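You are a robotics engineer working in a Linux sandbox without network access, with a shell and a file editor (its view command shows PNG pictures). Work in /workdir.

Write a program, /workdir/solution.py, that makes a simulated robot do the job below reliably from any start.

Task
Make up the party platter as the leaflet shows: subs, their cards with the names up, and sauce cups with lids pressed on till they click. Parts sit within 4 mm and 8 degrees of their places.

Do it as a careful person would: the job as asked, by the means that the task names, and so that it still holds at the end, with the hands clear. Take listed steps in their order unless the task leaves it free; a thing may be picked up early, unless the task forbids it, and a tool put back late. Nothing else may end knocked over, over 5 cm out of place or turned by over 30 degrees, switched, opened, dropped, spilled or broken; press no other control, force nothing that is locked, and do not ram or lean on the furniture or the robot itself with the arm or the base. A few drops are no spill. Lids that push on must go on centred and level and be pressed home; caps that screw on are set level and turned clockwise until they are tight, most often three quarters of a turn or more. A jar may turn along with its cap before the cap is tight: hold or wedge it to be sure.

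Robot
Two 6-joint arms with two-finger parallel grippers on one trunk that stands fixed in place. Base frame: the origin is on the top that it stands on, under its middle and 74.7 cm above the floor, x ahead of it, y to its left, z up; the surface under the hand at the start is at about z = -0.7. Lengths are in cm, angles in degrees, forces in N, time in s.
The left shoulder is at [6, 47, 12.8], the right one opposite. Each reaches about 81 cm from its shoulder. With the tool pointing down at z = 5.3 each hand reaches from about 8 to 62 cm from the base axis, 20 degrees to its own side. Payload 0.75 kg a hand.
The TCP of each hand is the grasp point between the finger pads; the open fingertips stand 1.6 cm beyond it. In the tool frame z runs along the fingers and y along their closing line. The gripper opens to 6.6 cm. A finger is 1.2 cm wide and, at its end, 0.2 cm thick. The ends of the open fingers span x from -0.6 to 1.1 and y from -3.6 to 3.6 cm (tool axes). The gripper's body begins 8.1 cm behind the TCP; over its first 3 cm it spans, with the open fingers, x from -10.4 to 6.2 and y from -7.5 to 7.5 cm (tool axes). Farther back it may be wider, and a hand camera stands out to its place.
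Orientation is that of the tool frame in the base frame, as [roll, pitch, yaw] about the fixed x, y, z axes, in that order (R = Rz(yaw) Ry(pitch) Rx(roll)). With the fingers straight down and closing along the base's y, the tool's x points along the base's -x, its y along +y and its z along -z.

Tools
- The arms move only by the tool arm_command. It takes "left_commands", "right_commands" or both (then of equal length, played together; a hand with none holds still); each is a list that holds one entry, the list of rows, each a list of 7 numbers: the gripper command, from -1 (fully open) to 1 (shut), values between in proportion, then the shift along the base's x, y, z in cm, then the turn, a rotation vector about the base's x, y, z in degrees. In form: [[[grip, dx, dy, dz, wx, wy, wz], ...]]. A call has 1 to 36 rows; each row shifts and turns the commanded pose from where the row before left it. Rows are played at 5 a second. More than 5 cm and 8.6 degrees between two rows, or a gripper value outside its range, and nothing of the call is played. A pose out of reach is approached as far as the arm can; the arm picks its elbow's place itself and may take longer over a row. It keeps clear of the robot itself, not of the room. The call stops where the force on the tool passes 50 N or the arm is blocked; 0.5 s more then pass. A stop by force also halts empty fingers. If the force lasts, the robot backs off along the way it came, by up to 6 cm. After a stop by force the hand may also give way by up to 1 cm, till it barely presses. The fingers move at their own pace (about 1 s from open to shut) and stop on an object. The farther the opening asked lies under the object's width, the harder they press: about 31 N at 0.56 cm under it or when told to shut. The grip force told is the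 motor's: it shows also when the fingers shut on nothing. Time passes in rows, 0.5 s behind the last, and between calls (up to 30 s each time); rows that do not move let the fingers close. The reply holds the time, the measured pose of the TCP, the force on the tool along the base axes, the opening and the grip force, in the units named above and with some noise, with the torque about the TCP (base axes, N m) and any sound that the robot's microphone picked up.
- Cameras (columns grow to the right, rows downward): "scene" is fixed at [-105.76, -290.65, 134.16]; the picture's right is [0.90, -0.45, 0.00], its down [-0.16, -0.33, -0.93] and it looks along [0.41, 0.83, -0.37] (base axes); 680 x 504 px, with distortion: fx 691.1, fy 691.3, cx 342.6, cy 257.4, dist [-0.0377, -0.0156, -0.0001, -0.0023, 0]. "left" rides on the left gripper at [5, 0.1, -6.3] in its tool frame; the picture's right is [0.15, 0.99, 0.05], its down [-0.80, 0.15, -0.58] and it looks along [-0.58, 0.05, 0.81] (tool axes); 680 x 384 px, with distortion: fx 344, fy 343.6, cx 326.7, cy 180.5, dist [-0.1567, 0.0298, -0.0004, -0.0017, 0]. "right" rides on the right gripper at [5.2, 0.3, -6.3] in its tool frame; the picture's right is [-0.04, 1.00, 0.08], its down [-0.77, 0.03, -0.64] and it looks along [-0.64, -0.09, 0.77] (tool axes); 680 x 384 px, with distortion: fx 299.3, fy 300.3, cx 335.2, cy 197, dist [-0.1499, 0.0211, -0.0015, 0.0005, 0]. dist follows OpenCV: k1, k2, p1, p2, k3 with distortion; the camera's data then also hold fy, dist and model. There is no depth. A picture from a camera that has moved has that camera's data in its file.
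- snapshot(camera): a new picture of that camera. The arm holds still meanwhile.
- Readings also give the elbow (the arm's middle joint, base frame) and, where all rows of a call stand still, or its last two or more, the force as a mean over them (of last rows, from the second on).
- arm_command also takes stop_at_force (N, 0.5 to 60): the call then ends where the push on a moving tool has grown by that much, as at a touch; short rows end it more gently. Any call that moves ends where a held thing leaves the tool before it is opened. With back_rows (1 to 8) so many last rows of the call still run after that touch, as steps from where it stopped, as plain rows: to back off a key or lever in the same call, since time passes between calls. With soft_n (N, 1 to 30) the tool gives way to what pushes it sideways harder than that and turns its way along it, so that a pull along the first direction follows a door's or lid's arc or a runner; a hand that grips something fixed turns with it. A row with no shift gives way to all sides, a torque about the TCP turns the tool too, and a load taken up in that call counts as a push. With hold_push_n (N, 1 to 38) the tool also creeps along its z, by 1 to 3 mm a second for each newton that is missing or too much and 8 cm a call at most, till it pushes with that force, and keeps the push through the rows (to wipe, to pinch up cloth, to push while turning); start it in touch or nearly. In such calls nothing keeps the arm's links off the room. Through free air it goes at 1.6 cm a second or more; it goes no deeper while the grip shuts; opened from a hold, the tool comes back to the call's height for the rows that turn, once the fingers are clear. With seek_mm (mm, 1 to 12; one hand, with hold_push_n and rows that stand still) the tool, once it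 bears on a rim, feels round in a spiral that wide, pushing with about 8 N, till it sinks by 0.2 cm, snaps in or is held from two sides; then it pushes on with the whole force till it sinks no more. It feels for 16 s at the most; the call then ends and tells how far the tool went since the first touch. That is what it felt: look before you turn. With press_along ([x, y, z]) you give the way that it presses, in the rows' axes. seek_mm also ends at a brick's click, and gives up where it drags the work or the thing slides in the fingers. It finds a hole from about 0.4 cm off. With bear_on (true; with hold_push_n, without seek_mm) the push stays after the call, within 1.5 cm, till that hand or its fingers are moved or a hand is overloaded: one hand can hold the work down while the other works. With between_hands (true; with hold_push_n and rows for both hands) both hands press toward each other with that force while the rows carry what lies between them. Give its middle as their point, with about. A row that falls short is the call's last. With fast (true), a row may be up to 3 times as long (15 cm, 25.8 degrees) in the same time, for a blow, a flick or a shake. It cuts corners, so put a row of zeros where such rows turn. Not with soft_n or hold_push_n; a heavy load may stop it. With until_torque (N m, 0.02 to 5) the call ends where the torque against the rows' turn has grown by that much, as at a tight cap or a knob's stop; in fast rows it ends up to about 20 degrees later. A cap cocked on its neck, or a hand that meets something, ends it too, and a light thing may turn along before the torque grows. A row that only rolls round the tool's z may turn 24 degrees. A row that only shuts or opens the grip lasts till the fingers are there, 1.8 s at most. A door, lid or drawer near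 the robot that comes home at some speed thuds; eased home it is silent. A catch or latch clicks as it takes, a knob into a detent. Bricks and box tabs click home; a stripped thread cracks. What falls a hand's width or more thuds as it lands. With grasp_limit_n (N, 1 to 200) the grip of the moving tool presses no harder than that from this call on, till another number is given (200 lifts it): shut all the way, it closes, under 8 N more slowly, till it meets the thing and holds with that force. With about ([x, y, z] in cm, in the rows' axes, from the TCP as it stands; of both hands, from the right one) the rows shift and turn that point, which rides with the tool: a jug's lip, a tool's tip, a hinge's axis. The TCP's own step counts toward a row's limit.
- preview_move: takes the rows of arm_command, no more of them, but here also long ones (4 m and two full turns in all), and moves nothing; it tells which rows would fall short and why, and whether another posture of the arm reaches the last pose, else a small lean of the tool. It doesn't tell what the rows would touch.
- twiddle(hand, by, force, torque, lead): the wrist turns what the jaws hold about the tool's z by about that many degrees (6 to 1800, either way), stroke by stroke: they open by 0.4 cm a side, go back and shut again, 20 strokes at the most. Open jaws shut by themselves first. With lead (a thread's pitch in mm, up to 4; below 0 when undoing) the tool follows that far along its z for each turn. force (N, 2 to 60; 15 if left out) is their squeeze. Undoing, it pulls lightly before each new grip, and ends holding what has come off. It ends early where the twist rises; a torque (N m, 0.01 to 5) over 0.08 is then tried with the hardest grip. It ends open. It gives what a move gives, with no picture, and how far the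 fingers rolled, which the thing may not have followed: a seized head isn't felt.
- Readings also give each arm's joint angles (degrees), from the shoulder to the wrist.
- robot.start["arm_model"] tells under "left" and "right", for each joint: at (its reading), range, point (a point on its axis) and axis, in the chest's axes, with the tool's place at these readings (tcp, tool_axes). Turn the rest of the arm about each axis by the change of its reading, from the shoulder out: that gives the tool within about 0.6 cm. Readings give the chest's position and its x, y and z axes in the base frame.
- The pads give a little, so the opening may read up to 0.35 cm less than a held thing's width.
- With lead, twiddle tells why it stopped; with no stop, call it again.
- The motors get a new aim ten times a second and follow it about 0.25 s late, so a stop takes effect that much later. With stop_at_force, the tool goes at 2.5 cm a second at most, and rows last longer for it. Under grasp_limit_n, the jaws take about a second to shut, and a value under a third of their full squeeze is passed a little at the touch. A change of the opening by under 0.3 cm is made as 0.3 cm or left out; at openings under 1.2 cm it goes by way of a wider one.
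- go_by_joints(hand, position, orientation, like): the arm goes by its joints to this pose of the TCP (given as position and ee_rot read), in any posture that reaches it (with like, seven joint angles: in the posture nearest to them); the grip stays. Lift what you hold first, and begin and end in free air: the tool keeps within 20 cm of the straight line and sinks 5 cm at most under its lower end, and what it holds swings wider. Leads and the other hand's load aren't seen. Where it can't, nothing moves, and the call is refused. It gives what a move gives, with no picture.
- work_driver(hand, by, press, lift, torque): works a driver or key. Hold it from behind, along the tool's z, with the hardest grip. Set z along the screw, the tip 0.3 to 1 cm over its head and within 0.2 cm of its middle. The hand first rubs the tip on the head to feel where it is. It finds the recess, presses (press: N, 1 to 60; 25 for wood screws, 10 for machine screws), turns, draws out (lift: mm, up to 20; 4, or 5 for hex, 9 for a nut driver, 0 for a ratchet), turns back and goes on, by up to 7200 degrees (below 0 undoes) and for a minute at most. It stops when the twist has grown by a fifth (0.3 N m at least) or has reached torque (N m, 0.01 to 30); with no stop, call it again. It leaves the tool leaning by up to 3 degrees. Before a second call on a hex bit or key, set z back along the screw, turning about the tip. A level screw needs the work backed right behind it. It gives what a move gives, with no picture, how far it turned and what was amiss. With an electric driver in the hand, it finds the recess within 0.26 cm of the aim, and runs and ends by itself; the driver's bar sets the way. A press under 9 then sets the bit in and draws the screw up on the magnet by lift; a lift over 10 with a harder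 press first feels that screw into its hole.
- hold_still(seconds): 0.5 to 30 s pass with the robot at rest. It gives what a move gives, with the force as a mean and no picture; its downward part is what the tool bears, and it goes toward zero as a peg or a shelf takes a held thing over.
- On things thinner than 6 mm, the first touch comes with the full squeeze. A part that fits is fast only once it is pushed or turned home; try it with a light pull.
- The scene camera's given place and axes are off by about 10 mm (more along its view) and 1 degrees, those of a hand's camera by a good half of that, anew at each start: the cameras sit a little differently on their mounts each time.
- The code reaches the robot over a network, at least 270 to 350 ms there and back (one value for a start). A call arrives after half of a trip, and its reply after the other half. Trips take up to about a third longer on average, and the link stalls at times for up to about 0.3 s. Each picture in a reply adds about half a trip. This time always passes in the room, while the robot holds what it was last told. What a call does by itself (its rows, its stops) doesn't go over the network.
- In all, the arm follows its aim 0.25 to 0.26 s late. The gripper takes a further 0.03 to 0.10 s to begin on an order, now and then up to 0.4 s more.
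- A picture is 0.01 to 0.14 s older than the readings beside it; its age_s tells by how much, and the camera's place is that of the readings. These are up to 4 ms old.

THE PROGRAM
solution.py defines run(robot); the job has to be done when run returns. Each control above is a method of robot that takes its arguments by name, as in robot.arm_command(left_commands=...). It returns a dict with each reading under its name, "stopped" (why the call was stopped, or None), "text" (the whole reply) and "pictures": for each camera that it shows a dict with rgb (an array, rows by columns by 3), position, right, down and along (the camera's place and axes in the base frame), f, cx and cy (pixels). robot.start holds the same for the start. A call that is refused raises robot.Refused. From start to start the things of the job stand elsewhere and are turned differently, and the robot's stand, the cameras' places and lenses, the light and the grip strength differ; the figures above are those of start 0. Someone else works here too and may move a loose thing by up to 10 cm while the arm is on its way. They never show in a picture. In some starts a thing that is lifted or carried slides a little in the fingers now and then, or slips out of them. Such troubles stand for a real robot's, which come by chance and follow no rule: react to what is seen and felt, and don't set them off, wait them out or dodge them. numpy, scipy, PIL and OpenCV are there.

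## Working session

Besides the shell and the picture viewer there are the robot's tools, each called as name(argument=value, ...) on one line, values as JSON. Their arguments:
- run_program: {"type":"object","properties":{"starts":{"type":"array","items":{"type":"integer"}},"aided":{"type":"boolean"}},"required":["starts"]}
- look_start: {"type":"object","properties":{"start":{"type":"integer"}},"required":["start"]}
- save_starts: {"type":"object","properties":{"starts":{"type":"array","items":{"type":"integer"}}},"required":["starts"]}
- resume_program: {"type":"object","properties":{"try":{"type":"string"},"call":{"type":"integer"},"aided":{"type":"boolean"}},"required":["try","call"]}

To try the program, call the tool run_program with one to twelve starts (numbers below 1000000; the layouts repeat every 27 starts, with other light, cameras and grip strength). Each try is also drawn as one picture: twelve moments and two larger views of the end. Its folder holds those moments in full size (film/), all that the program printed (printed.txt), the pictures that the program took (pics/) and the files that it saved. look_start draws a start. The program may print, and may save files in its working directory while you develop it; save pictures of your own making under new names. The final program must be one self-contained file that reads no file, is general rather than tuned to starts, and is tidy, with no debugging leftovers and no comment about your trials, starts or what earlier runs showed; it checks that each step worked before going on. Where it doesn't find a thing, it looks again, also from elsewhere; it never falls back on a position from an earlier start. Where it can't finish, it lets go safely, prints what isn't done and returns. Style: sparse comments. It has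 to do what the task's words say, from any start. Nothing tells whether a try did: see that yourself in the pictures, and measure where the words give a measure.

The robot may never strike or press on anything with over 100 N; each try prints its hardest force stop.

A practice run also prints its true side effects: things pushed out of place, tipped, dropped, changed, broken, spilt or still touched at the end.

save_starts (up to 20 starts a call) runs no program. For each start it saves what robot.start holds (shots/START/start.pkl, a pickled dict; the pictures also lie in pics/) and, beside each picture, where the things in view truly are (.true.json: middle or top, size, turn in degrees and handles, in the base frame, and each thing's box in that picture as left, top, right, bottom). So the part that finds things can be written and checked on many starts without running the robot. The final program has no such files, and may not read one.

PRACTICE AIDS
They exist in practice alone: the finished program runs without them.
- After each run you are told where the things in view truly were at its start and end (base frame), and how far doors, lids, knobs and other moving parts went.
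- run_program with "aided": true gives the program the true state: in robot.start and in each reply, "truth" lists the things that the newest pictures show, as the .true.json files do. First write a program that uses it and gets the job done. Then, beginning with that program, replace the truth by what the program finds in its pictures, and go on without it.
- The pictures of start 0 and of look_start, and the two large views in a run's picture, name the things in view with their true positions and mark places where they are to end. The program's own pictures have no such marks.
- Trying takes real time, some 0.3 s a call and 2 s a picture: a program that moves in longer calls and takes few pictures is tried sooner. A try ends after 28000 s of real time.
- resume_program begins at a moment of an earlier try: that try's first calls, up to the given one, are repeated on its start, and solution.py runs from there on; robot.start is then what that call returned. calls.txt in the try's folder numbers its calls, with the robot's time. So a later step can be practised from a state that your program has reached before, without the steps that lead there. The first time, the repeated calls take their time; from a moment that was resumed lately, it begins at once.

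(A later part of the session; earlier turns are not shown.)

resume_program(try="061_start255", call=698, aided=true)

```text
start 255: the program ran to its end; ended at 2244 s after 364 calls; force stops 0; side effects: none; picture: runs/062_start255/film.png
truly, at the start (base frame, cm): party platter middle [37.2, 4.8, 0.0], turned -88.0 degrees; ham sub middle [28.9, 36.7, 2.9], turned 84.0 degrees; ham sub middle [43.8, 36.4, 2.9], turned -76.0 degrees; ham card middle [44.3, -20.0, 3.5], turned 84.0 degrees; turkey sub middle [34.6, 28.3, 2.9], turned 77.0 degrees; turkey sub middle [53.2, 38.9, 2.2], turned 63.0 degrees; turkey card middle [49.0, -20.4, 3.5], turned 84.0 degrees; veggie sub middle [25.2, 26.8, 2.9], turned 37.0 degrees; veggie sub middle [14.8, 28.4, 1.7], turned -38.0 degrees; veggie card middle [39.6, -19.5, 3.5], turned 84.0 degrees; marinara sauce cup middle [29.3, -25.5, 0.9], turned -132.0 degrees; garlic sauce cup middle [29.0, -45.5, 0.9], turned -79.0 degrees; pesto sauce cup middle [13.2, -0.8, 0.9], turned -169.0 degrees; honey mustard sauce cup middle [15.9, -13.5, 0.9], turned 70.0 degrees; sauce lid middle [21.9, -37.5, -0.4], turned -86.0 degrees; sauce lid middle [34.7, -32.1, -0.4], turned -89.0 degrees
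truly, at the end (base frame, cm): party platter middle [37.1, 4.8, 0.0], turned -88.0 degrees; ham sub middle [42.9, 15.4, 2.1], turned 93.0 degrees; ham sub middle [35.6, 15.1, 2.1], turned -88.0 degrees; ham card middle [47.9, 15.4, 3.5], turned 92.0 degrees; turkey sub middle [43.0, 5.1, 2.1], turned -88.0 degrees; turkey sub middle [35.9, 4.8, 2.1], turned -88.0 degrees; turkey card middle [48.2, 5.3, 3.5], turned 92.0 degrees; veggie sub middle [43.4, -5.2, 2.1], turned 91.0 degrees; veggie sub middle [36.2, -5.6, 2.1], turned 92.0 degrees; veggie card middle [48.5, -5.1, 3.5], turned -88.0 degrees; marinara sauce cup middle [27.9, 16.1, 1.3], turned 65.0 degrees; garlic sauce cup middle [28.0, 8.2, 1.3], turned -32.0 degrees; pesto sauce cup middle [28.2, 0.7, 1.3], turned -129.0 degrees; honey mustard sauce cup middle [28.6, -7.0, 1.3], turned 33.0 degrees; sauce lid middle [28.6, -7.0, 3.0], turned -16.0 degrees; sauce lid middle [28.0, 8.2, 3.0], turned -57.0 degrees
The platter is made up.
```

```bash
cd /workdir && sed -n '/ review/,$p' runs/062_start255/out.txt | grep -v "move\|confirm" | awk '!(/platter_in/ && !h){print} /check_hold/{h=3} /platter_in/{if(h)h--}' | cut -c1-150 | head -120
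```

```text
738 review
753 make_leg == veggie card right cost 1.6 last True at [49.1  -5.13  3.48] lean 18 t 1559.3
771     check_hold veggie card r 1 109 0.89 [ 0.06 -0.   -0.02 -0.34 -1.04  0.12] | err [ 0.22  0.12 -0.05] yaw 0 tilt 1/0
771     platter_in  r 7 21 0.95 [ 0.25  0.07 -0.02 -0.05  0.13  0.41] | err [ 0.27  0.04 -0.02] yaw 0 tilt 0/0
771     platter_in  l 7 0 0.0 [ 0.25  0.07 -0.02 -0.04  0.12  0.37] | err [ 0.27  0.03 -0.02] yaw 0 tilt 0/0
773 find_platter_again 
775     platter_in  l 6 38 1.0 [ 0.04  0.03 -0.03  0.03  0.05 -0.  ] | err [ 0.06 -0.01 -0.03] yaw -0 tilt 0/0
781     check_hold veggie card r 1 96 0.83 [ 0.09 -0.1   0.07 -0.9  -1.75 -0.05] | err [0.24 0.07 0.03] yaw -0 tilt 2/0
781     platter_in  r 7 21 0.95 [ 0.17  0.07 -0.01 -0.07  0.12  0.93] | err [ 0.23  0.06 -0.01] yaw 1 tilt 0/0
781     platter_in  l 7 0 0.0 [ 0.15  0.06 -0.02 -0.07  0.14  0.92] | err [ 0.21  0.05 -0.02] yaw 1 tilt 0/0
783 find_platter_again 
785     platter_in  l 6 35 1.0 [-0.04  0.   -0.01 -0.    0.06 -0.04] | err [ 0.02 -0.01 -0.01] yaw -0 tilt 0/0
791     check_hold veggie card r 1 95 0.79 [-0.05  0.09 -0.01  0.55  0.48  0.1 ] | err [0.14 0.14 0.05] yaw 1 tilt 1/1
791     platter_in  r 7 22 1.0 [ 0.24  0.06 -0.   -0.07  0.16  0.47] | err [ 0.26  0.05 -0.  ] yaw 0 tilt 0/0
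791     platter_in  l 7 9 1.0 [ 0.19  0.03 -0.02 -0.05  0.18  0.39] | err [ 0.21  0.03 -0.02] yaw 0 tilt 0/0
825     check_hold veggie card r 1 101 0.85 [-0.14 -0.   -0.05  0.23  1.96 -0.07] | err [ 0.05  0.1  -0.05] yaw 1 tilt 2/0
825     platter_in  r 7 22 1.0 [ 0.26  0.08 -0.06 -0.02  0.14  0.68] | err [ 0.28  0.07 -0.06] yaw 1 tilt 0/0
825     platter_in  l 7 10 1.0 [ 0.22  0.06 -0.06 -0.02  0.19  0.5 ] | err [ 0.24  0.06 -0.06] yaw 0 tilt 0/0
859     check_hold veggie card r 1 98 0.85 [-0.12 -0.02  0.01 -0.26  1.66 -0.1 ] | err [0.12 0.16 0.01] yaw 1 tilt 2/1
859     platter_in  r 7 14 0.7 [ 0.05  0.06  0.   -0.03 -0.01  0.17] | err [0.07 0.06 0.  ] yaw 0 tilt 0/0
859     platter_in  l 7 10 1.0 [ 0.06  0.05 -0.   -0.02 -0.02  0.21] | err [ 0.08  0.05 -0.  ] yaw 0 tilt 0/0
861 find_platter_again 
863     platter_in  l 6 39 1.0 [0.03 0.05 0.01 0.06 0.09 0.09] | err [0.05 0.04 0.01] yaw 0 tilt 0/0
869     check_hold veggie card r 1 101 0.87 [-0.09 -0.02 -0.07  0.27  1.24  0.04] | err [ 0.05  0.08 -0.02] yaw 1 tilt 1/1
869     platter_in  r 7 11 0.58 [ 0.03  0.02  0.02 -0.28  0.17 -0.24] | err [0.07 0.05 0.02] yaw -0 tilt 0/0
869     platter_in  l 7 39 1.0 [ 0.08 -0.05  0.   -0.27  0.19 -0.08] | err [ 0.12 -0.01  0.  ] yaw -0 tilt 0/0
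903     check_hold veggie card r 1 94 0.84 [ 0.01 -0.11  0.01 -1.16 -0.18 -0.04] | err [ 0.17  0.01 -0.06] yaw -0 tilt 1/1
903     platter_in  r 7 14 0.67 [ 0.09  0.04  0.02 -0.16  0.16 -0.05] | err [0.13 0.08 0.02] yaw -0 tilt 0/0
903     platter_in  l 7 39 1.0 [ 0.1  -0.06  0.01 -0.16  0.22  0.01] | err [ 0.14 -0.02  0.01] yaw 0 tilt 0/0
911     platter_in  r 7 21 0.68 [ 0.1   0.01  0.05 -0.33  0.26 -0.45] | err [0.14 0.05 0.05] yaw -0 tilt 0/0
911     check_hold veggie card r 1 78 0.89 [-0.07  0.02  0.03  0.14  0.84  0.07] | err [ 0.14  0.05 -0.01] yaw 0 tilt 1/0
911 release w 0.12
916     platter_in  r 7 31 0.86 [ 0.06  0.01 -0.01 -0.17  0.4  -0.07] | err [ 0.1   0.04 -0.01] yaw -0 tilt 0/0
916     platter_in  l 7 38 1.0 [ 0.1  -0.05  0.   -0.19  0.34 -0.03] | err [ 0.15 -0.01  0.  ] yaw 0 tilt 0/0
916 make_leg == turkey card left cost 1.4 last True at [48.54  5.16  3.49] lean 11 t 1888.3
932     check_hold turkey card l 1 165 0.91 [ 0.03 -0.06  0.02 -0.77 -0.5  -0.38] | err [ 0.03 -0.04  0.02] yaw -1 tilt 1/0
932     platter_in  l 7 18 0.67 [-0.16 -0.08 -0.02  0.05 -0.24  0.72] | err [-0.05 -0.04 -0.02] yaw 1 tilt 0/0
932     platter_in  r 7 10 1.0 [-0.15 -0.08 -0.01  0.12 -0.21  0.54] | err [-0.04 -0.04 -0.01] yaw 0 tilt 0/0
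934 find_platter_again 
936     platter_in  r 6 34 1.0 [-0.09 -0.01  0.01 -0.06 -0.01  0.2 ] | err [0.01 0.03 0.01] yaw 0 tilt 0/0
942     check_hold turkey card l 1 175 0.98 [ 0.01  0.11 -0.07  1.14 -0.14 -0.42] | err [-0.01  0.08  0.03] yaw -0 tilt 1/1
942     platter_in  l 7 16 0.62 [-0.05 -0.    0.    0.01 -0.04  0.02] | err [-0.04  0.03  0.  ] yaw 0 tilt 0/0
942     platter_in  r 7 10 1.0 [-0.05 -0.01  0.   -0.01 -0.03  0.04] | err [-0.03  0.03  0.  ] yaw 0 tilt 0/0
944 find_platter_again 
946     platter_in  r 6 34 1.0 [ 0.01  0.02 -0.01 -0.06 -0.02 -0.01] | err [ 0.02  0.06 -0.01] yaw 0 tilt 0/0
951     check_hold turkey card l 1 180 0.99 [ 0.05  0.    0.01 -0.22 -0.81 -0.4 ] | err [0.01 0.11 0.01] yaw -0 tilt 1/0
951     platter_in  l 7 19 0.68 [-0.06 -0.27  0.    0.04 -0.18  0.5 ] | err [-0.04 -0.22  0.  ] yaw 1 tilt 0/0
951     platter_in  r 7 9 1.0 [-0.06 -0.27  0.01  0.1  -0.17  0.36] | err [-0.03 -0.21  0.01] yaw 1 tilt 0/0
953 find_platter_again 
955     platter_in  r 6 34 1.0 [ 0.01 -0.01 -0.01 -0.05  0.02  0.  ] | err [ 0.02  0.04 -0.01] yaw 0 tilt 0/0
960     check_hold turkey card l 1 163 0.96 [ 0.08  0.02 -0.    0.36 -1.32 -0.28] | err [0.06 0.05 0.04] yaw -0 tilt 1/0
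960     platter_in  l 7 16 0.59 [-0.1  -0.02  0.04 -0.09  0.14 -0.38] | err [-0.08  0.02  0.04] yaw -0 tilt 0/0
960     platter_in  r 7 48 1.0 [ 0.01 -0.01  0.04 -0.09  0.18 -0.22] | err [0.03 0.03 0.04] yaw -0 tilt 0/0
968     platter_in  l 7 25 0.64 [ 0.13 -0.09  0.04  0.17  0.17  0.32] | err [ 0.15 -0.05  0.04] yaw 0 tilt 0/0
968     check_hold turkey card l 1 131 0.94 [ 0.04 -0.17  0.12 -3.14 -0.65 -0.31] | err [ 0.04 -0.13  0.14] yaw -0 tilt 3/0
968 release w 0.12
973     platter_in  l 7 45 0.78 [-0.08 -0.    0.02 -0.03  0.04 -0.19] | err [-0.06  0.04  0.02] yaw -0 tilt 0/0
973     platter_in  r 7 48 1.0 [ 0.01 -0.    0.02 -0.03  0.11 -0.14] | err [0.03 0.04 0.02] yaw 0 tilt 0/0
973 make_leg == ham card left cost 0.3 last True at [48.61 15.57  3.3 ] lean 1 t 2048.2
991     check_hold ham card l 1 145 0.94 [-0.   -0.02 -0.    0.17  0.04 -0.31] | err [0.02 0.12 0.08] yaw -0 tilt 0/0
991     platter_in  l 7 19 0.68 [ 0.04  0.08  0.05 -0.07  0.1   0.14] | err [0.08 0.02 0.05] yaw 0 tilt 0/0
991     platter_in  r 7 0 0.0 [ 0.04  0.08  0.04 -0.06  0.07  0.14] | err [0.08 0.02 0.04] yaw 0 tilt 0/0
993 find_platter_again 
995     platter_in  r 6 32 1.0 [ 0.03  0.04 -0.01 -0.05  0.01  0.25] | err [ 0.07 -0.03 -0.01] yaw 0 tilt 0/0
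1000     check_hold ham card l 1 149 0.92 [-0.   -0.05 -0.04 -1.01  0.01 -0.35] | err [ 0.    0.   -0.04] yaw -0 tilt 1/0
1000     platter_in  l 7 15 0.62 [ 0.02 -0.01 -0.   -0.11  0.07  0.15] | err [ 0.09 -0.03 -0.  ] yaw 0 tilt 0/0
1000     platter_in  r 7 27 1.0 [ 0.05 -0.05 -0.04 -0.08  0.12 -0.01] | err [ 0.12 -0.07 -0.04] yaw 0 tilt 0/0
1034     check_hold ham card l 1 147 0.91 [ 0.    0.02  0.02 -0.01 -0.06 -0.25] | err [ 0.11  0.06 -0.03] yaw 0 tilt 0/1
1034     platter_in  l 7 32 0.76 [ 0.02  0.04  0.01 -0.2   0.1  -0.  ] | err [0.09 0.01 0.01] yaw 0 tilt 0/0
1034     platter_in  r 7 26 1.0 [ 0.05  0.   -0.01 -0.22  0.13 -0.15] | err [ 0.11 -0.03 -0.01] yaw 0 tilt 0/0
1041     platter_in  l 7 27 0.77 [ 0.   -0.03 -0.   -0.06  0.01  0.03] | err [ 0.07  0.04 -0.  ] yaw 0 tilt 0/0
1041     check_hold ham card l 1 127 0.96 [-0.    0.02  0.02 -0.57  0.01 -0.22] | err [-0.01  0.02  0.01] yaw 0 tilt 1/1
1041 release w 0.12
1046     platter_in  l 7 47 0.69 [ 0.04 -0.02  0.05 -0.14  0.16  0.06] | err [0.11 0.05 0.05] yaw 0 tilt 0/0
1046     platter_in  r 7 25 1.0 [ 0.06 -0.01 -0.01 -0.12  0.19 -0.03] | err [ 0.13  0.06 -0.01] yaw 0 tilt 0/0
1046 review
1052     platter_in  r 6 22 0.73 [-0.04  0.08  0.01 -0.1  -0.03 -0.17] | err [0.07 0.13 0.01] yaw 0 tilt 0/0
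Stopping: experiment over
The platter is made up.
DONE 1062 2244.1 946 19
FINAL su1.8 su1.5 su1.7 su0.7 su1.1 su1.1 ca0.8 ca1.1 ca0.6 cu0.9 cu1.8 cu1.7 cu1.1 li78.9 li1.8 li75.9 li1.1
```

```bash
cd /workdir && cat src/[a-w]_*.py > solution.py && cp solution.py /tmp/final_e.py && diff /tmp/final_c.py solution.py; awk 'length>130' solution.py | wc -l; grep -c "open(\|pickle\|truth" solution.py
```

```text
1909,1910c1909,1910
<         T = max((fit_edges(clear, platter.with_foot, platter.T, play, (8, 6, 5), start) for start in [platter.T] + starts),
<                 key=lambda fit: fit.merit).T
---
>         fits = [fit_edges(clear, platter.with_foot, platter.T, play, (8, 6, 5), start) for start in [platter.T] + starts]
>         T = max(fits, key=lambda fit: fit.merit * (1.45 if fit is fits[0] else 1)).T
2051c2051,2052
<         solids = holder.solids() + [p.solid() for p in self.parts if 0 < np.linalg.norm(p.at - part.at) < 22]
---
>         solids = holder.solids() + [p.solid() for p in self.parts
>                                     if p.seat is not None or 0 < np.linalg.norm(p.at - part.at) < 22]
2063c2064,2065
<             return 3 * (way @ own) ** 2 - part.BROADSIDE * np.abs(way @ part.T[:3, 1]) \
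---
>             tried = sum(1.5 * np.exp(-np.sum((Ts - T)[:, :3, 3] ** 2, 1) / 50) for T in self.failed_at)
>             return tried + 3 * (way @ own) ** 2 - part.BROADSIDE * np.abs(way @ part.T[:3, 1]) \
2075a2078
>                 self.failed_at.append(views[1].tool)
2237,2239c2240,2244
<     def seated(self, part, place, views, slack=0.0):
<         """Whether the views show the part in the place; if so it counts as put there."""
<         platter = self.platter_in(views)
---
>     def seated(self, part, place, views, slack=0.0, assumed=None):
>         """Whether the views show the part in the place; if so it counts as put there.
>         Where they show too little of the platter, its pose may be assumed."""
>         if (platter := self.platter_in(views)) is None:
>             platter = assumed
2354c2359
<                 if isinstance(part, Cup) or self.seated(part, place, [view], 0.2):
---
>                 if isinstance(part, Cup) or self.seated(part, place, [view], 0.2, self.platter.T):
0
0
```

run_program(starts=[264,265,266,267,268,269,270,271,272,273,274,275])

```text
start 264: the program ran to its end; ended at 1513 s after 720 calls; force stops 0; side effects: none; picture: runs/063_start264/film.png
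truly, at the start (base frame, cm): party platter middle [39.5, -4.8, 0.1], turned -85.0 degrees; ham sub middle [32.4, 37.2, 2.9], turned 98.0 degrees; ham sub middle [22.9, 33.1, 2.9], turned -166.0 degrees; ham card middle [53.9, -28.8, 3.7], turned 90.0 degrees; turkey sub middle [36.7, 21.0, 2.9], turned -85.0 degrees; turkey sub middle [57.1, 28.6, 1.8], turned 57.0 degrees; turkey card middle [49.0, -28.8, 3.7], turned 90.0 degrees; veggie sub middle [46.5, 39.9, 2.9], turned 15.0 degrees; veggie sub middle [17.5, 11.5, 1.8], turned -14.0 degrees; veggie card middle [58.7, -28.8, 3.7], turned 90.0 degrees; marinara sauce cup middle [19.5, -9.3, 1.0], turned 71.0 degrees; garlic sauce cup middle [46.5, -53.1, 1.0], turned 138.0 degrees; pesto sauce cup middle [10.4, -17.6, 1.0], turned 4.0 degrees; honey mustard sauce cup middle [37.0, -41.5, 1.0], turned -113.0 degrees; sauce lid middle [59.2, -45.7, -0.3], turned 151.0 degrees; sauce lid middle [33.1, -30.6, -0.3], turned 34.0 degrees
truly, at the end (base frame, cm): party platter middle [39.5, -4.9, 0.1], turned -85.0 degrees; ham sub middle [44.7, 6.3, 2.2], turned -86.0 degrees; ham sub middle [37.2, 5.7, 2.2], turned 94.0 degrees; ham card middle [50.1, 6.5, 3.7], turned 95.0 degrees; turkey sub middle [45.6, -4.4, 2.2], turned 95.0 degrees; turkey sub middle [38.2, -5.1, 2.2], turned -85.0 degrees; turkey card middle [50.9, -4.1, 3.7], turned -85.0 degrees; veggie sub middle [38.9, -15.7, 2.2], turned -85.0 degrees; veggie sub middle [46.6, -14.9, 2.2], turned -85.0 degrees; veggie card middle [51.7, -14.5, 3.7], turned 95.0 degrees; marinara sauce cup middle [29.3, 6.1, 1.4], turned 38.0 degrees; garlic sauce cup middle [30.1, -1.5, 1.4], turned -166.0 degrees; pesto sauce cup middle [30.7, -9.7, 1.4],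 turned -29.0 degrees; honey mustard sauce cup middle [31.3, -17.8, 1.4], turned -65.0 degrees; sauce lid middle [31.3, -17.8, 3.2], turned 84.0 degrees; sauce lid middle [29.3, 6.1, 3.2], turned -144.0 degrees
Trying again: stopped in row 8 (left hand): the held thing left the tool; the commanded pose is now the measured one
Trying again: the honey mustard cup wasn't between the fingers
The platter is made up.

start 265: the program ran to its end; ended at 1553 s after 726 calls; force stops 0; side effects: none; picture: runs/063_start265/film.png
truly, at the start (base frame, cm): party platter middle [42.2, 10.8, 0.0], turned -97.0 degrees; ham sub middle [22.2, 24.4, 1.4], turned 175.0 degrees; ham sub middle [36.6, 71.6, 1.6], turned 14.0 degrees; ham card middle [35.7, -9.5, 3.1], turned -114.0 degrees; turkey sub middle [27.4, 43.9, 2.7], turned -5.0 degrees; turkey card middle [39.5, -11.2, 3.1], turned -114.0 degrees; veggie sub middle [47.8, 40.4, 2.7], turned 74.0 degrees; veggie sub middle [33.8, 35.9, 2.7], turned -85.0 degrees; veggie card middle [43.3, -12.9, 3.1], turned 66.0 degrees; marinara sauce cup middle [20.4, 2.4, 0.8], turned -150.0 degrees; garlic sauce cup middle [36.0, -18.8, 0.8], turned 63.0 degrees; pesto sauce cup middle [43.7, -26.7, 0.8], turned 21.0 degrees; honey mustard sauce cup middle [60.2, -18.3, 0.8], turned 49.0 degrees; sauce lid middle [36.7, -34.9, -0.4], turned -117.0 degrees; sauce lid middle [56.4, -27.5, -0.4], turned -98.0 degrees; card holder middle [39.5, -11.2, -0.1], turned -114.0 degrees
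truly, at the end (base frame, cm): party platter middle [42.2, 10.7, 0.0], turned -97.0 degrees; ham sub middle [42.1, 19.9, 1.8], turned 83.0 degrees; ham sub middle [48.5, 19.2, 1.8], turned -97.0 degrees; ham card middle [53.1, 18.6, 3.1], turned -97.0 degrees; turkey sub middle [47.8, 10.1, 1.8], turned -96.0 degrees; turkey sub middle [41.1, 11.0, 1.8], turned -96.0 degrees; turkey card middle [52.2, 9.5, 3.1], turned -97.0 degrees; veggie sub middle [40.0, 1.8, 1.8], turned -96.0 degrees; veggie sub middle [46.4, 1.0, 1.8], turned 84.0 degrees; veggie card middle [51.0, 0.5, 3.1], turned 83.0 degrees; marinara sauce cup middle [35.7, 21.8, 1.1], turned -91.0 degrees; garlic sauce cup middle [34.9, 15.2, 1.1], turned -117.0 degrees; pesto sauce cup middle [33.9, 8.3, 1.1], turned -166.0 degrees; honey mustard sauce cup middle [33.2, 1.4, 1.1], turned 65.0 degrees; sauce lid middle [35.7, 21.8, 2.6], turned -33.0 degrees; sauce lid middle [33.9, 8.3, 2.6], turned 71.0 degrees
Trying again: the ham sub wasn't between the fingers
Trying again: the ham sub lies out of reach
Trying again: the ham sub lies out of reach
Trying again: the ham sub wasn't between the fingers
Trying again: the ham sub wasn't between the fingers
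Trying again: the ham sub wasn't between the fingers
Trying again: the turkey sub doesn't sit right
The platter is made up.

start 266: the program ran to its end; ended at 1589 s after 750 calls; force stops 0; side effects: none; picture: runs/063_start266/film.png
truly, at the start (base frame, cm): party platter middle [38.4, -19.6, 0.6], turned -90.0 degrees; ham sub middle [33.4, 30.2, 2.8], turned 11.0 degrees; ham sub middle [14.9, 14.6, 2.3], turned -77.0 degrees; ham card middle [39.7, -45.4, 4.1], turned 101.0 degrees; turkey sub middle [49.0, 17.4, 3.0], turned -15.0 degrees; turkey sub middle [45.9, 26.9, 3.1], turned -25.0 degrees; turkey card middle [35.1, -46.3, 4.1], turned 101.0 degrees; veggie sub middle [40.9, 9.2, 3.5], turned -35.0 degrees; veggie sub middle [26.7, 17.1, 3.5], turned -80.0 degrees; veggie card middle [44.4, -44.5, 4.1], turned 101.0 degrees; marinara sauce cup middle [7.7, -25.7, 1.5], turned 12.0 degrees; garlic sauce cup middle [19.2, -55.8, 1.5], turned -46.0 degrees; pesto sauce cup middle [15.3, -7.5, 1.5], turned -99.0 degrees; honey mustard sauce cup middle [59.9, -49.6, 1.5], turned 148.0 degrees; sauce lid middle [30.9, -66.5, 0.3], turned -68.0 degrees; sauce lid middle [53.1, -67.0, 0.3], turned -33.0 degrees
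truly, at the end (base frame, cm): party platter middle [38.4, -19.5, 0.6], turned -90.0 degrees; ham sub middle [37.4, -9.2, 2.7], turned 90.0 degrees; ham sub middle [44.4, -9.2, 2.7], turned -90.0 degrees; ham card middle [49.4, -9.3, 4.1], turned 90.0 degrees; turkey sub middle [37.2, -19.6, 2.7], turned -90.0 degrees; turkey sub middle [44.5, -19.6, 2.7], turned -90.0 degrees; turkey card middle [49.6, -19.5, 4.1], turned -90.0 degrees; veggie sub middle [37.2, -29.8, 2.7], turned -90.0 degrees; veggie sub middle [44.5, -30.0, 2.7], turned -90.0 degrees; veggie card middle [49.8, -29.8, 4.1], turned -90.0 degrees; marinara sauce cup middle [29.3, -7.9, 2.0], turned -49.0 degrees; garlic sauce cup middle [29.5, -15.5, 2.0], turned 73.0 degrees; pesto sauce cup middle [29.5, -23.4, 2.0], turned -136.0 degrees; honey mustard sauce cup middle [29.5, -31.3, 2.0], turned -137.0 degrees; sauce lid middle [29.5, -15.5, 3.6], turned 6.0 degrees; sauce lid middle [29.5, -23.4, 3.6], turned 42.0 degrees
Trying again: the ham sub doesn't sit right
The platter is made up.

start 267: the program ran to its end; ended at 1536 s after 736 calls; force stops 0; side effects: none; picture: runs/063_start267/film.png
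truly, at the start (base frame, cm): party platter middle [40.5, -1.2, 0.4], turned -97.0 degrees; ham sub middle [17.4, 16.4, 2.0], turned -148.0 degrees; ham sub middle [43.2, 21.4, 3.2], turned -8.0 degrees; ham card middle [50.2, -29.2, 3.7], turned 107.0 degrees; turkey sub middle [24.5, 34.9, 2.7], turned -175.0 degrees; turkey sub middle [59.4, 36.3, 2.7], turned -169.0 degrees; turkey card middle [54.5, -27.9, 3.7], turned 107.0 degrees; veggie sub middle [40.6, 37.8, 3.2], turned -171.0 degrees; veggie sub middle [31.2, 23.8, 3.2], turned -152.0 degrees; veggie card middle [45.8, -30.6, 3.7], turned 107.0 degrees; marinara sauce cup middle [5.6, -12.5, 1.3], turned -13.0 degrees; garlic sauce cup middle [21.8, -27.8, 1.3], turned 100.0 degrees; pesto sauce cup middle [11.5, 0.3, 1.3], turned 19.0 degrees; honey mustard sauce cup middle [29.6, -22.0, 1.3], turned -129.0 degrees; sauce lid middle [23.3, -44.5, 0.0], turned 117.0 degrees; sauce lid middle [67.7, -29.3, 0.0], turned 15.0 degrees
truly, at the end (base frame, cm): party platter middle [40.5, -1.2, 0.4], turned -98.0 degrees; ham sub middle [40.6, 8.9, 2.4], turned 82.0 degrees; ham sub middle [47.6, 7.9, 2.4], turned -98.0 degrees; ham card middle [52.5, 7.2, 3.7], turned 82.0 degrees; turkey sub middle [46.3, -1.9, 2.4], turned -98.0 degrees; turkey sub middle [39.5, -0.9, 2.4], turned 83.0 degrees; turkey card middle [51.2, -2.7, 3.7], turned -98.0 degrees; veggie sub middle [45.0, -11.9, 2.4], turned 82.0 degrees; veggie sub middle [38.0, -11.0, 2.4], turned 83.0 degrees; veggie card middle [50.2, -12.6, 3.7], turned 82.0 degrees; marinara sauce cup middle [33.3, 11.0, 1.7], turned -72.0 degrees; garlic sauce cup middle [32.5, 3.6, 1.7], turned 166.0 degrees; pesto sauce cup middle [31.4, -4.0,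 1.7], turned 4.0 degrees; honey mustard sauce cup middle [30.5, -11.2, 1.7], turned -144.0 degrees; sauce lid middle [31.4, -4.0, 3.3], turned -163.0 degrees; sauce lid middle [30.5, -11.2, 3.3], turned -75.0 degrees
Trying again: stopped in row 5 (left hand): the held thing left the tool; the commanded pose is now the measured one
Trying again: the marinara cup doesn't sit right
The platter is made up.

start 268: the program ran to its end; ended at 1719 s after 847 calls; force stops 0; side effects: none; picture: runs/063_start268/film.png
truly, at the start (base frame, cm): party platter middle [41.2, -9.9, 0.2], turned -83.0 degrees; ham sub middle [20.7, -9.5, 1.7], turned -76.0 degrees; ham sub middle [32.5, 37.1, 2.5], turned 125.0 degrees; ham card middle [49.4, -35.9, 3.5], turned 86.0 degrees; turkey sub middle [17.6, 12.0, 1.7], turned 102.0 degrees; turkey sub middle [50.6, 38.0, 1.7], turned 21.0 degrees; turkey card middle [44.9, -35.6, 3.5], turned 86.0 degrees; veggie sub middle [34.8, 23.8, 3.0], turned 66.0 degrees; veggie sub middle [19.2, 29.1, 3.0], turned 118.0 degrees; veggie card middle [53.9, -36.2, 3.5], turned 86.0 degrees; garlic sauce cup middle [33.8, -37.2, 1.0], turned -50.0 degrees; pesto sauce cup middle [65.9, -44.7, 1.0], turned -54.0 degrees; honey mustard sauce cup middle [37.8, -49.7, 1.0], turned 15.0 degrees; sauce lid middle [19.8, -49.1, -0.2], turned 163.0 degrees; sauce lid middle [52.2, -58.2, -0.2], turned 169.0 degrees; sauce lid middle [62.6, -32.8, -0.2], turned 101.0 degrees
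truly, at the end (base frame, cm): party platter middle [41.1, -10.0, 0.2], turned -83.0 degrees; ham sub middle [38.8, -0.4, 2.1], turned 96.0 degrees; ham sub middle [45.9, 0.5, 2.1], turned -84.0 degrees; ham card middle [50.3, 1.0, 3.5], turned -83.0 degrees; turkey sub middle [40.0, -10.0, 2.1], turned 96.0 degrees; turkey sub middle [46.8, -9.3, 2.1], turned -84.0 degrees; turkey card middle [51.7, -8.8, 3.5], turned -84.0 degrees; veggie sub middle [48.1, -19.1, 2.1], turned 97.0 degrees; veggie sub middle [41.3, -20.0, 2.1], turned 97.0 degrees; veggie card middle [52.8, -18.5, 3.5], turned 96.0 degrees; marinara sauce cup middle [31.5, 0.1, 1.4], turned -131.0 degrees; garlic sauce cup middle [32.3, -7.3, 1.4], turned -22.0 degrees; pesto sauce cup middle [33.3, -14.6, 1.4], turned 74.0 degrees; honey mustard sauce cup middle [34.0, -22.1, 1.4], turned 65.0 degrees; sauce lid middle [34.0, -22.1, 3.0], turned -108.0 degrees; sauce lid middle [32.3, -7.3, 3.0], turned -110.0 degrees
Trying again: the turkey sub doesn't sit right
Trying again: the lid of the pesto cup didn't click
The platter is made up.

start 269: the program ran to its end; ended at 1450 s after 679 calls; force stops 0; side effects: none; picture: runs/063_start269/film.png
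truly, at the start (base frame, cm): party platter middle [36.1, -13.5, 0.1], turned -96.0 degrees; ham sub middle [17.2, 20.5, 3.0], turned 64.0 degrees; ham sub middle [34.8, 37.0, 1.8], turned 78.0 degrees; ham card middle [45.3, -40.7, 3.6], turned -100.0 degrees; turkey sub middle [16.5, 0.6, 1.8], turned 9.0 degrees; turkey sub middle [45.8, 33.5, 1.8], turned -40.0 degrees; turkey card middle [36.0, -39.0, 3.6], turned -100.0 degrees; veggie sub middle [35.5, 13.7, 3.0], turned -105.0 degrees; veggie sub middle [20.3, 33.9, 3.0], turned 73.0 degrees; veggie card middle [40.7, -39.8, 3.6], turned 80.0 degrees; marinara sauce cup middle [15.0, -35.5, 1.0], turned 2.0 degrees; garlic sauce cup middle [59.7, -44.5, 1.0], turned 178.0 degrees; pesto sauce cup middle [27.9, -35.1, 1.0], turned -75.0 degrees; honey mustard sauce cup middle [12.7, -24.9, 1.0], turned 83.0 degrees; sauce lid middle [20.3, -58.1, -0.3], turned -139.0 degrees; sauce lid middle [46.1, -57.7, -0.3], turned -76.0 degrees
truly, at the end (base frame, cm): party platter middle [36.1, -13.5, 0.1], turned -96.0 degrees; ham sub middle [43.1, -3.8, 2.2], turned -95.0 degrees; ham sub middle [35.9, -3.2, 2.2], turned 85.0 degrees; ham card middle [48.2, -4.5, 3.6], turned 84.0 degrees; turkey sub middle [34.9, -13.5, 2.2], turned 84.0 degrees; turkey sub middle [42.1, -14.1, 2.2], turned -95.0 degrees; turkey card middle [47.1, -14.6, 3.6], turned -96.0 degrees; veggie sub middle [41.1, -24.3, 2.2], turned 84.0 degrees; veggie sub middle [33.8, -23.7, 2.2], turned 84.0 degrees; veggie card middle [46.1, -24.8, 3.6], turned 84.0 degrees; marinara sauce cup middle [28.4, -1.3, 1.4], turned -63.0 degrees; garlic sauce cup middle [27.5, -9.0, 1.4], turned -164.0 degrees; pesto sauce cup middle [26.7,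 -16.6, 1.4], turned -65.0 degrees; honey mustard sauce cup middle [26.0, -24.3, 1.4], turned 40.0 degrees; sauce lid middle [26.7, -16.6, 3.1], turned -56.0 degrees; sauce lid middle [27.5, -9.0, 3.1], turned -14.0 degrees
The platter is made up.

start 270: the program ran to its end; ended at 1380 s after 668 calls; force stops 0; side effects: none; picture: runs/063_start270/film.png
truly, at the start (base frame, cm): party platter middle [35.4, -4.3, 0.1], turned -88.0 degrees; ham sub middle [12.6, -1.2, 1.8], turned 5.0 degrees; ham sub middle [44.0, 43.8, 2.3], turned -164.0 degrees; ham card middle [41.7, -28.9, 3.6], turned -102.0 degrees; turkey sub middle [31.3, 20.2, 3.0], turned 2.0 degrees; turkey sub middle [41.3, 20.1, 3.0], turned 88.0 degrees; turkey card middle [51.0, -30.9, 3.6], turned -102.0 degrees; veggie sub middle [43.7, 31.0, 3.0], turned 176.0 degrees; veggie sub middle [24.3, 34.8, 3.0], turned 32.0 degrees; veggie card middle [46.3, -29.9, 3.6], turned -102.0 degrees; marinara sauce cup middle [28.2, -60.7, 1.0], turned -17.0 degrees; garlic sauce cup middle [19.7, -35.0, 1.0], turned -59.0 degrees; pesto sauce cup middle [17.9, -9.0, 1.0], turned -93.0 degrees; honey mustard sauce cup middle [18.8, -26.7, 1.0], turned -168.0 degrees; sauce lid middle [25.4, -48.9, -0.2], turned -170.0 degrees; sauce lid middle [59.9, -48.9, -0.2], turned 13.0 degrees
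truly, at the end (base frame, cm): party platter middle [35.4, -4.3, 0.1], turned -88.0 degrees; ham sub middle [41.2, 6.2, 2.2], turned -88.0 degrees; ham sub middle [33.8, 6.1, 2.2], turned 92.0 degrees; ham card middle [46.2, 6.4, 3.6], turned 92.0 degrees; turkey sub middle [41.4, -4.2, 2.2], turned 92.0 degrees; turkey sub middle [34.1, -4.2, 2.2], turned 91.0 degrees; turkey card middle [46.4, -3.9, 3.6], turned 92.0 degrees; veggie sub middle [34.5, -14.7, 2.2], turned -88.0 degrees; veggie sub middle [41.9, -14.3, 2.2], turned -88.0 degrees; veggie card middle [46.7, -14.1, 3.6], turned -88.0 degrees; marinara sauce cup middle [26.2, 7.1, 1.5], turned 60.0 degrees; garlic sauce cup middle [26.4, -0.9, 1.5], turned -11.0 degrees; pesto sauce cup middle [26.5, -8.4, 1.5], turned -106.0 degrees; honey mustard sauce cup middle [26.8, -16.4, 1.5], turned 163.0 degrees; sauce lid middle [26.5, -8.4, 3.1], turned -74.0 degrees; sauce lid middle [26.8, -16.4, 3.1], turned 89.0 degrees
The platter is made up.

start 271: the program ran to its end; ended at 1489 s after 733 calls; force stops 0; side effects: none; picture: runs/063_start271/film.png
truly, at the start (base frame, cm): party platter middle [34.7, 16.3, 0.7], turned -79.0 degrees; ham sub middle [34.0, 43.8, 3.5], turned -124.0 degrees; ham sub middle [24.8, 60.5, 3.5], turned 48.0 degrees; ham card middle [49.8, -8.6, 4.2], turned -83.0 degrees; turkey sub middle [24.0, 43.2, 3.5], turned 97.0 degrees; turkey sub middle [44.7, 48.8, 3.5], turned -38.0 degrees; turkey card middle [45.0, -9.2, 4.2], turned -83.0 degrees; veggie sub middle [44.8, 59.4, 3.5], turned -169.0 degrees; veggie sub middle [15.0, 20.7, 2.3], turned -75.0 degrees; veggie card middle [40.3, -9.7, 4.2], turned 97.0 degrees; marinara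 sauce cup middle [30.2, -14.1, 1.6], turned 14.0 degrees; garlic sauce cup middle [39.4, -28.4, 1.6], turned -46.0 degrees; pesto sauce cup middle [15.4, -30.4, 1.6], turned 154.0 degrees; honey mustard sauce cup middle [18.6, -13.2, 1.6], turned 174.0 degrees; sauce lid middle [16.2, 2.8, 0.3], turned -47.0 degrees; sauce lid middle [29.4, -27.5, 0.3], turned 7.0 degrees
truly, at the end (base frame, cm): party platter middle [34.7, 16.3, 0.7], turned -79.0 degrees; ham sub middle [31.5, 26.3, 2.8], turned 102.0 degrees; ham sub middle [38.8, 27.8, 2.8], turned -78.0 degrees; ham card middle [43.4, 28.8, 4.2], turned -79.0 degrees; turkey sub middle [33.5, 16.1, 2.8], turned 101.0 degrees; turkey sub middle [40.8, 17.5, 2.8], turned -79.0 degrees; turkey card middle [45.8, 18.6, 4.2], turned -79.0 degrees; veggie sub middle [42.9, 7.2, 2.8], turned -79.0 degrees; veggie sub middle [35.6, 5.8, 2.8], turned -79.0 degrees; veggie card middle [47.9, 8.3, 4.2], turned 102.0 degrees; marinara sauce cup middle [23.5, 26.1, 2.0], turned 122.0 degrees; garlic sauce cup middle [25.1, 18.6, 2.0], turned 137.0 degrees; pesto sauce cup middle [26.6, 10.6, 2.0], turned -63.0 degrees; honey mustard sauce cup middle [28.1, 2.8, 2.0], turned 149.0 degrees; sauce lid middle [23.5, 26.1, 3.7], turned -12.0 degrees; sauce lid middle [25.1, 18.6, 3.7], turned -172.0 degrees
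Trying again: stopped in row 5 (left hand): the held thing left the tool; the commanded pose is now the measured one
Trying again: the garlic cup doesn't sit right
Trying again: the pesto cup doesn't sit right
Trying again: the pesto cup wasn't between the fingers
The platter is made up.

start 272: the program ran to its end; ended at 1624 s after 778 calls; force stops 0; side effects: none; picture: runs/063_start272/film.png
truly, at the start (base frame, cm): party platter middle [35.2, -11.0, 0.2], turned -92.0 degrees; ham sub middle [37.8, 41.5, 1.9], turned 148.0 degrees; ham sub middle [41.0, 27.5, 3.0], turned -11.0 degrees; ham card middle [37.2, -37.0, 3.7], turned 85.0 degrees; turkey sub middle [37.6, 16.7, 3.0], turned -108.0 degrees; turkey sub middle [18.6, 27.7, 2.6], turned -8.0 degrees; turkey card middle [46.6, -37.9, 3.7], turned -95.0 degrees; veggie sub middle [54.9, 21.0, 1.9], turned 4.0 degrees; veggie sub middle [15.3, 9.8, 1.9], turned -148.0 degrees; veggie card middle [41.9, -37.5, 3.7], turned 85.0 degrees; marinara sauce cup middle [12.2, -27.5, 1.1], turned 173.0 degrees; garlic sauce cup middle [26.6, -43.7, 1.1], turned 71.0 degrees; pesto sauce cup middle [12.2, -7.5, 1.1], turned 149.0 degrees; honey mustard sauce cup middle [19.0, -50.5, 1.1], turned 94.0 degrees; sauce lid middle [25.0, -61.9, -0.2], turned -91.0 degrees; sauce lid middle [46.2, -58.7, -0.2], turned 62.0 degrees
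truly, at the end (base frame, cm): party platter middle [35.2, -11.1, 0.2], turned -92.0 degrees; ham sub middle [41.7, -1.2, 2.3], turned 88.0 degrees; ham sub middle [34.4, -1.0, 2.3], turned -92.0 degrees; ham card middle [46.4, -1.4, 3.7], turned -92.0 degrees; turkey sub middle [41.1, -11.5, 2.3], turned -93.0 degrees; turkey sub middle [34.0, -11.1, 2.3], turned 88.0 degrees; turkey card middle [45.9, -11.5, 3.7], turned -92.0 degrees; veggie sub middle [40.7, -21.6, 2.3], turned -92.0 degrees; veggie sub middle [33.6, -21.3, 2.3], turned -92.0 degrees; veggie card middle [46.1, -21.7, 3.7], turned 88.0 degrees; marinara sauce cup middle [26.6, 0.8, 1.5], turned 133.0 degrees; garlic sauce cup middle [26.6, -6.8, 1.5], turned 91.0 degrees; pesto sauce cup middle [26.2, -14.5, 1.5], turned 110.0 degrees; honey mustard sauce cup middle [25.8, -22.1, 1.5], turned -173.0 degrees; sauce lid middle [26.2, -14.5, 3.2], turned -19.0 degrees; sauce lid middle [26.6, -6.8, 3.2], turned 38.0 degrees
Trying again: the honey mustard cup can't be put down as it is held
The platter is made up.

start 273: the program ran to its end; ended at 1360 s after 672 calls; force stops 0; side effects: none; picture: runs/063_start273/film.png
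truly, at the start (base frame, cm): party platter middle [31.3, 7.6, 0.7], turned 1.0 degrees; ham sub middle [16.4, 35.0, 2.4], turned -107.0 degrees; ham sub middle [33.4, 44.5, 3.6], turned -76.0 degrees; ham card middle [52.2, -12.7, 4.3], turned -88.0 degrees; turkey sub middle [30.5, 25.7, 3.6], turned 4.0 degrees; turkey sub middle [47.8, 52.6, 2.4], turned 116.0 degrees; turkey card middle [47.4, -12.9, 4.3], turned -88.0 degrees; veggie sub middle [56.8, 40.9, 2.4], turned 113.0 degrees; veggie sub middle [27.2, 37.9, 3.6], turned 143.0 degrees; veggie card middle [42.6, -13.1, 4.3], turned 92.0 degrees; marinara sauce cup middle [27.7, -19.1, 1.6], turned -55.0 degrees; pesto sauce cup middle [63.6, -28.1, 1.6], turned -5.0 degrees; honey mustard sauce cup middle [37.7, -21.1, 1.6], turned -101.0 degrees; sauce lid middle [18.9, -37.1, 0.3], turned -147.0 degrees; sauce lid middle [26.6, -28.5, 0.3], turned 173.0 degrees; sauce lid middle [50.5, -25.2, 0.3], turned -87.0 degrees
truly, at the end (base frame, cm): party platter middle [31.0, 7.7, 0.7], turned 2.0 degrees; ham sub middle [20.6, 6.2, 2.9], turned 2.0 degrees; ham sub middle [20.3, 13.6, 2.9], turned 2.0 degrees; ham card middle [20.2, 19.1, 4.3], turned 2.0 degrees; turkey sub middle [31.1, 6.5, 2.9], turned 2.0 degrees; turkey sub middle [30.8, 14.0, 2.9], turned -178.0 degrees; turkey card middle [30.8, 18.8, 4.3], turned 2.0 degrees; veggie sub middle [41.6, 6.7, 2.9], turned 2.0 degrees; veggie sub middle [41.3, 14.3, 2.9], turned -178.0 degrees; veggie card middle [41.3, 19.7, 4.3], turned -178.0 degrees; marinara sauce cup middle [19.5, -1.7, 2.1], turned -15.0 degrees; garlic sauce cup middle [27.3, -1.6, 2.1], turned 166.0 degrees; pesto sauce cup middle [35.4, -1.3, 2.1], turned 10.0 degrees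; honey mustard sauce cup middle [43.1, -1.1, 2.1], turned -92.0 degrees; sauce lid middle [43.1, -1.1, 3.8], turned 35.0 degrees; sauce lid middle [35.4, -1.3, 3.8], turned 145.0 degrees
The platter is made up.

start 274: the program ran to its end; ended at 1608 s after 764 calls; force stops 0; side effects: none; picture: runs/063_start274/film.png
truly, at the start (base frame, cm): party platter middle [40.7, -1.1, 0.0], turned 92.0 degrees; ham sub middle [17.3, 23.9, 1.7], turned 143.0 degrees; ham sub middle [45.4, 26.5, 2.9], turned -179.0 degrees; ham card middle [42.8, -29.5, 3.5], turned 102.0 degrees; turkey sub middle [19.3, 37.4, 1.7], turned 65.0 degrees; turkey sub middle [55.2, 33.4, 1.7], turned 17.0 degrees; turkey card middle [52.1, -27.5, 3.5], turned 102.0 degrees; veggie sub middle [35.3, 35.3, 2.9], turned 53.0 degrees; veggie sub middle [35.2, 23.1, 2.9], turned 13.0 degrees; veggie card middle [47.5, -28.5, 3.5], turned 102.0 degrees; marinara sauce cup middle [12.1, -12.7, 0.9], turned -24.0 degrees; garlic sauce cup middle [62.4, -33.4, 0.9], turned 101.0 degrees; pesto sauce cup middle [27.7, -36.4, 0.9], turned 118.0 degrees; honey mustard sauce cup middle [10.8, -29.9, 0.9], turned 96.0 degrees; sauce lid middle [29.0, -50.0, -0.4], turned -92.0 degrees; sauce lid middle [50.8, -47.3, -0.4], turned 46.0 degrees
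truly, at the end (base frame, cm): party platter middle [40.7, -1.0, 0.0], turned 92.0 degrees; ham sub middle [34.9, -11.7, 2.1], turned -88.0 degrees; ham sub middle [42.4, -11.3, 2.1], turned 92.0 degrees; ham card middle [29.5, -11.8, 3.5], turned 92.0 degrees; turkey sub middle [34.6, -1.3, 2.1], turned 92.0 degrees; turkey sub middle [42.0, -1.0, 2.1], turned 93.0 degrees; turkey card middle [29.4, -1.4, 3.5], turned 92.0 degrees; veggie sub middle [34.3, 9.2, 2.1], turned -88.0 degrees; veggie sub middle [41.6, 9.4, 2.1], turned -87.0 degrees; veggie card middle [28.9, 8.9, 3.5], turned -88.0 degrees; marinara sauce cup middle [50.1, -12.3, 1.3], turned -74.0 degrees; pesto sauce cup middle [49.6, 3.4, 1.3], turned -82.0 degrees; honey mustard sauce cup middle [49.5, 11.0, 1.3], turned 75.0 degrees; sauce lid middle [49.8, -4.5, 3.0], turned -173.0 degrees; sauce lid middle [50.1, -12.3, 3.0], turned 49.0 degrees; sauce lid middle [49.6, 3.4, 3.0], turned 42.0 degrees
The platter is made up.

start 275: the program ran to its end; ended at 1645 s after 818 calls; force stops 0; side effects: none; picture: runs/063_start275/film.png
truly, at the start (base frame, cm): party platter middle [32.7, -4.6, 0.6], turned -96.0 degrees; ham sub middle [12.0, 1.6, 2.2], turned -90.0 degrees; ham sub middle [43.2, 31.4, 3.4], turned 68.0 degrees; ham card middle [45.8, -27.9, 4.0], turned 91.0 degrees; turkey sub middle [51.7, 28.5, 2.9], turned -11.0 degrees; turkey sub middle [40.7, 19.6, 3.4], turned 49.0 degrees; turkey card middle [41.1, -27.9, 4.0], turned 91.0 degrees; veggie sub middle [33.8, 30.5, 3.4], turned -125.0 degrees; veggie sub middle [23.4, 26.7, 3.4], turned 106.0 degrees; veggie card middle [36.4, -28.0, 4.0], turned 91.0 degrees; marinara sauce cup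 middle [33.3, -49.2, 1.5], turned 10.0 degrees; garlic sauce cup middle [7.4, -29.0, 1.5], turned -108.0 degrees; pesto sauce cup middle [2.2, -12.1, 1.5], turned -104.0 degrees; honey mustard sauce cup middle [25.8, -26.5, 1.5], turned -84.0 degrees; sauce lid middle [20.7, -53.5, 0.2], turned 96.0 degrees; sauce lid middle [22.9, -39.5, 0.2], turned 34.0 degrees
truly, at the end (base frame, cm): party platter middle [32.4, -5.0, 0.6], turned -97.0 degrees; ham sub middle [39.5, 4.5, 2.6], turned -97.0 degrees; ham sub middle [32.4, 5.4, 2.6], turned 83.0 degrees; ham card middle [44.6, 3.8, 4.0], turned -97.0 degrees; turkey sub middle [31.3, -4.8, 2.6], turned -97.0 degrees; turkey sub middle [38.4, -5.8, 2.6], turned 83.0 degrees; turkey card middle [43.4, -6.3, 4.0], turned -97.0 degrees; veggie sub middle [37.0, -16.0, 2.6], turned 83.0 degrees; veggie sub middle [29.9, -15.1, 2.6], turned -97.0 degrees; veggie card middle [42.0, -16.6, 4.0], turned 83.0 degrees; garlic sauce cup middle [23.9, -0.1, 1.9], turned 170.0 degrees; pesto sauce cup middle [22.9, -7.7, 1.9], turned -127.0 degrees; honey mustard sauce cup middle [22.1, -15.6, 1.9], turned -100.0 degrees; sauce lid middle [22.1, -15.6, 3.5], turned 171.0 degrees; sauce lid middle [23.9, -0.1, 3.5], turned 27.0 degrees; sauce lid middle [22.9, -7.7, 3.5], turned -5.0 degrees
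Trying again: stopped in row 5 (left hand): the held thing left the tool; the commanded pose is now the measured one
Trying again: stopped in row 16 (left hand): the held thing left the tool; the commanded pose is now the measured one
Trying again: stopped in row 5 (left hand): the held thing left the tool; the commanded pose is now the measured one
The platter is made up.
```

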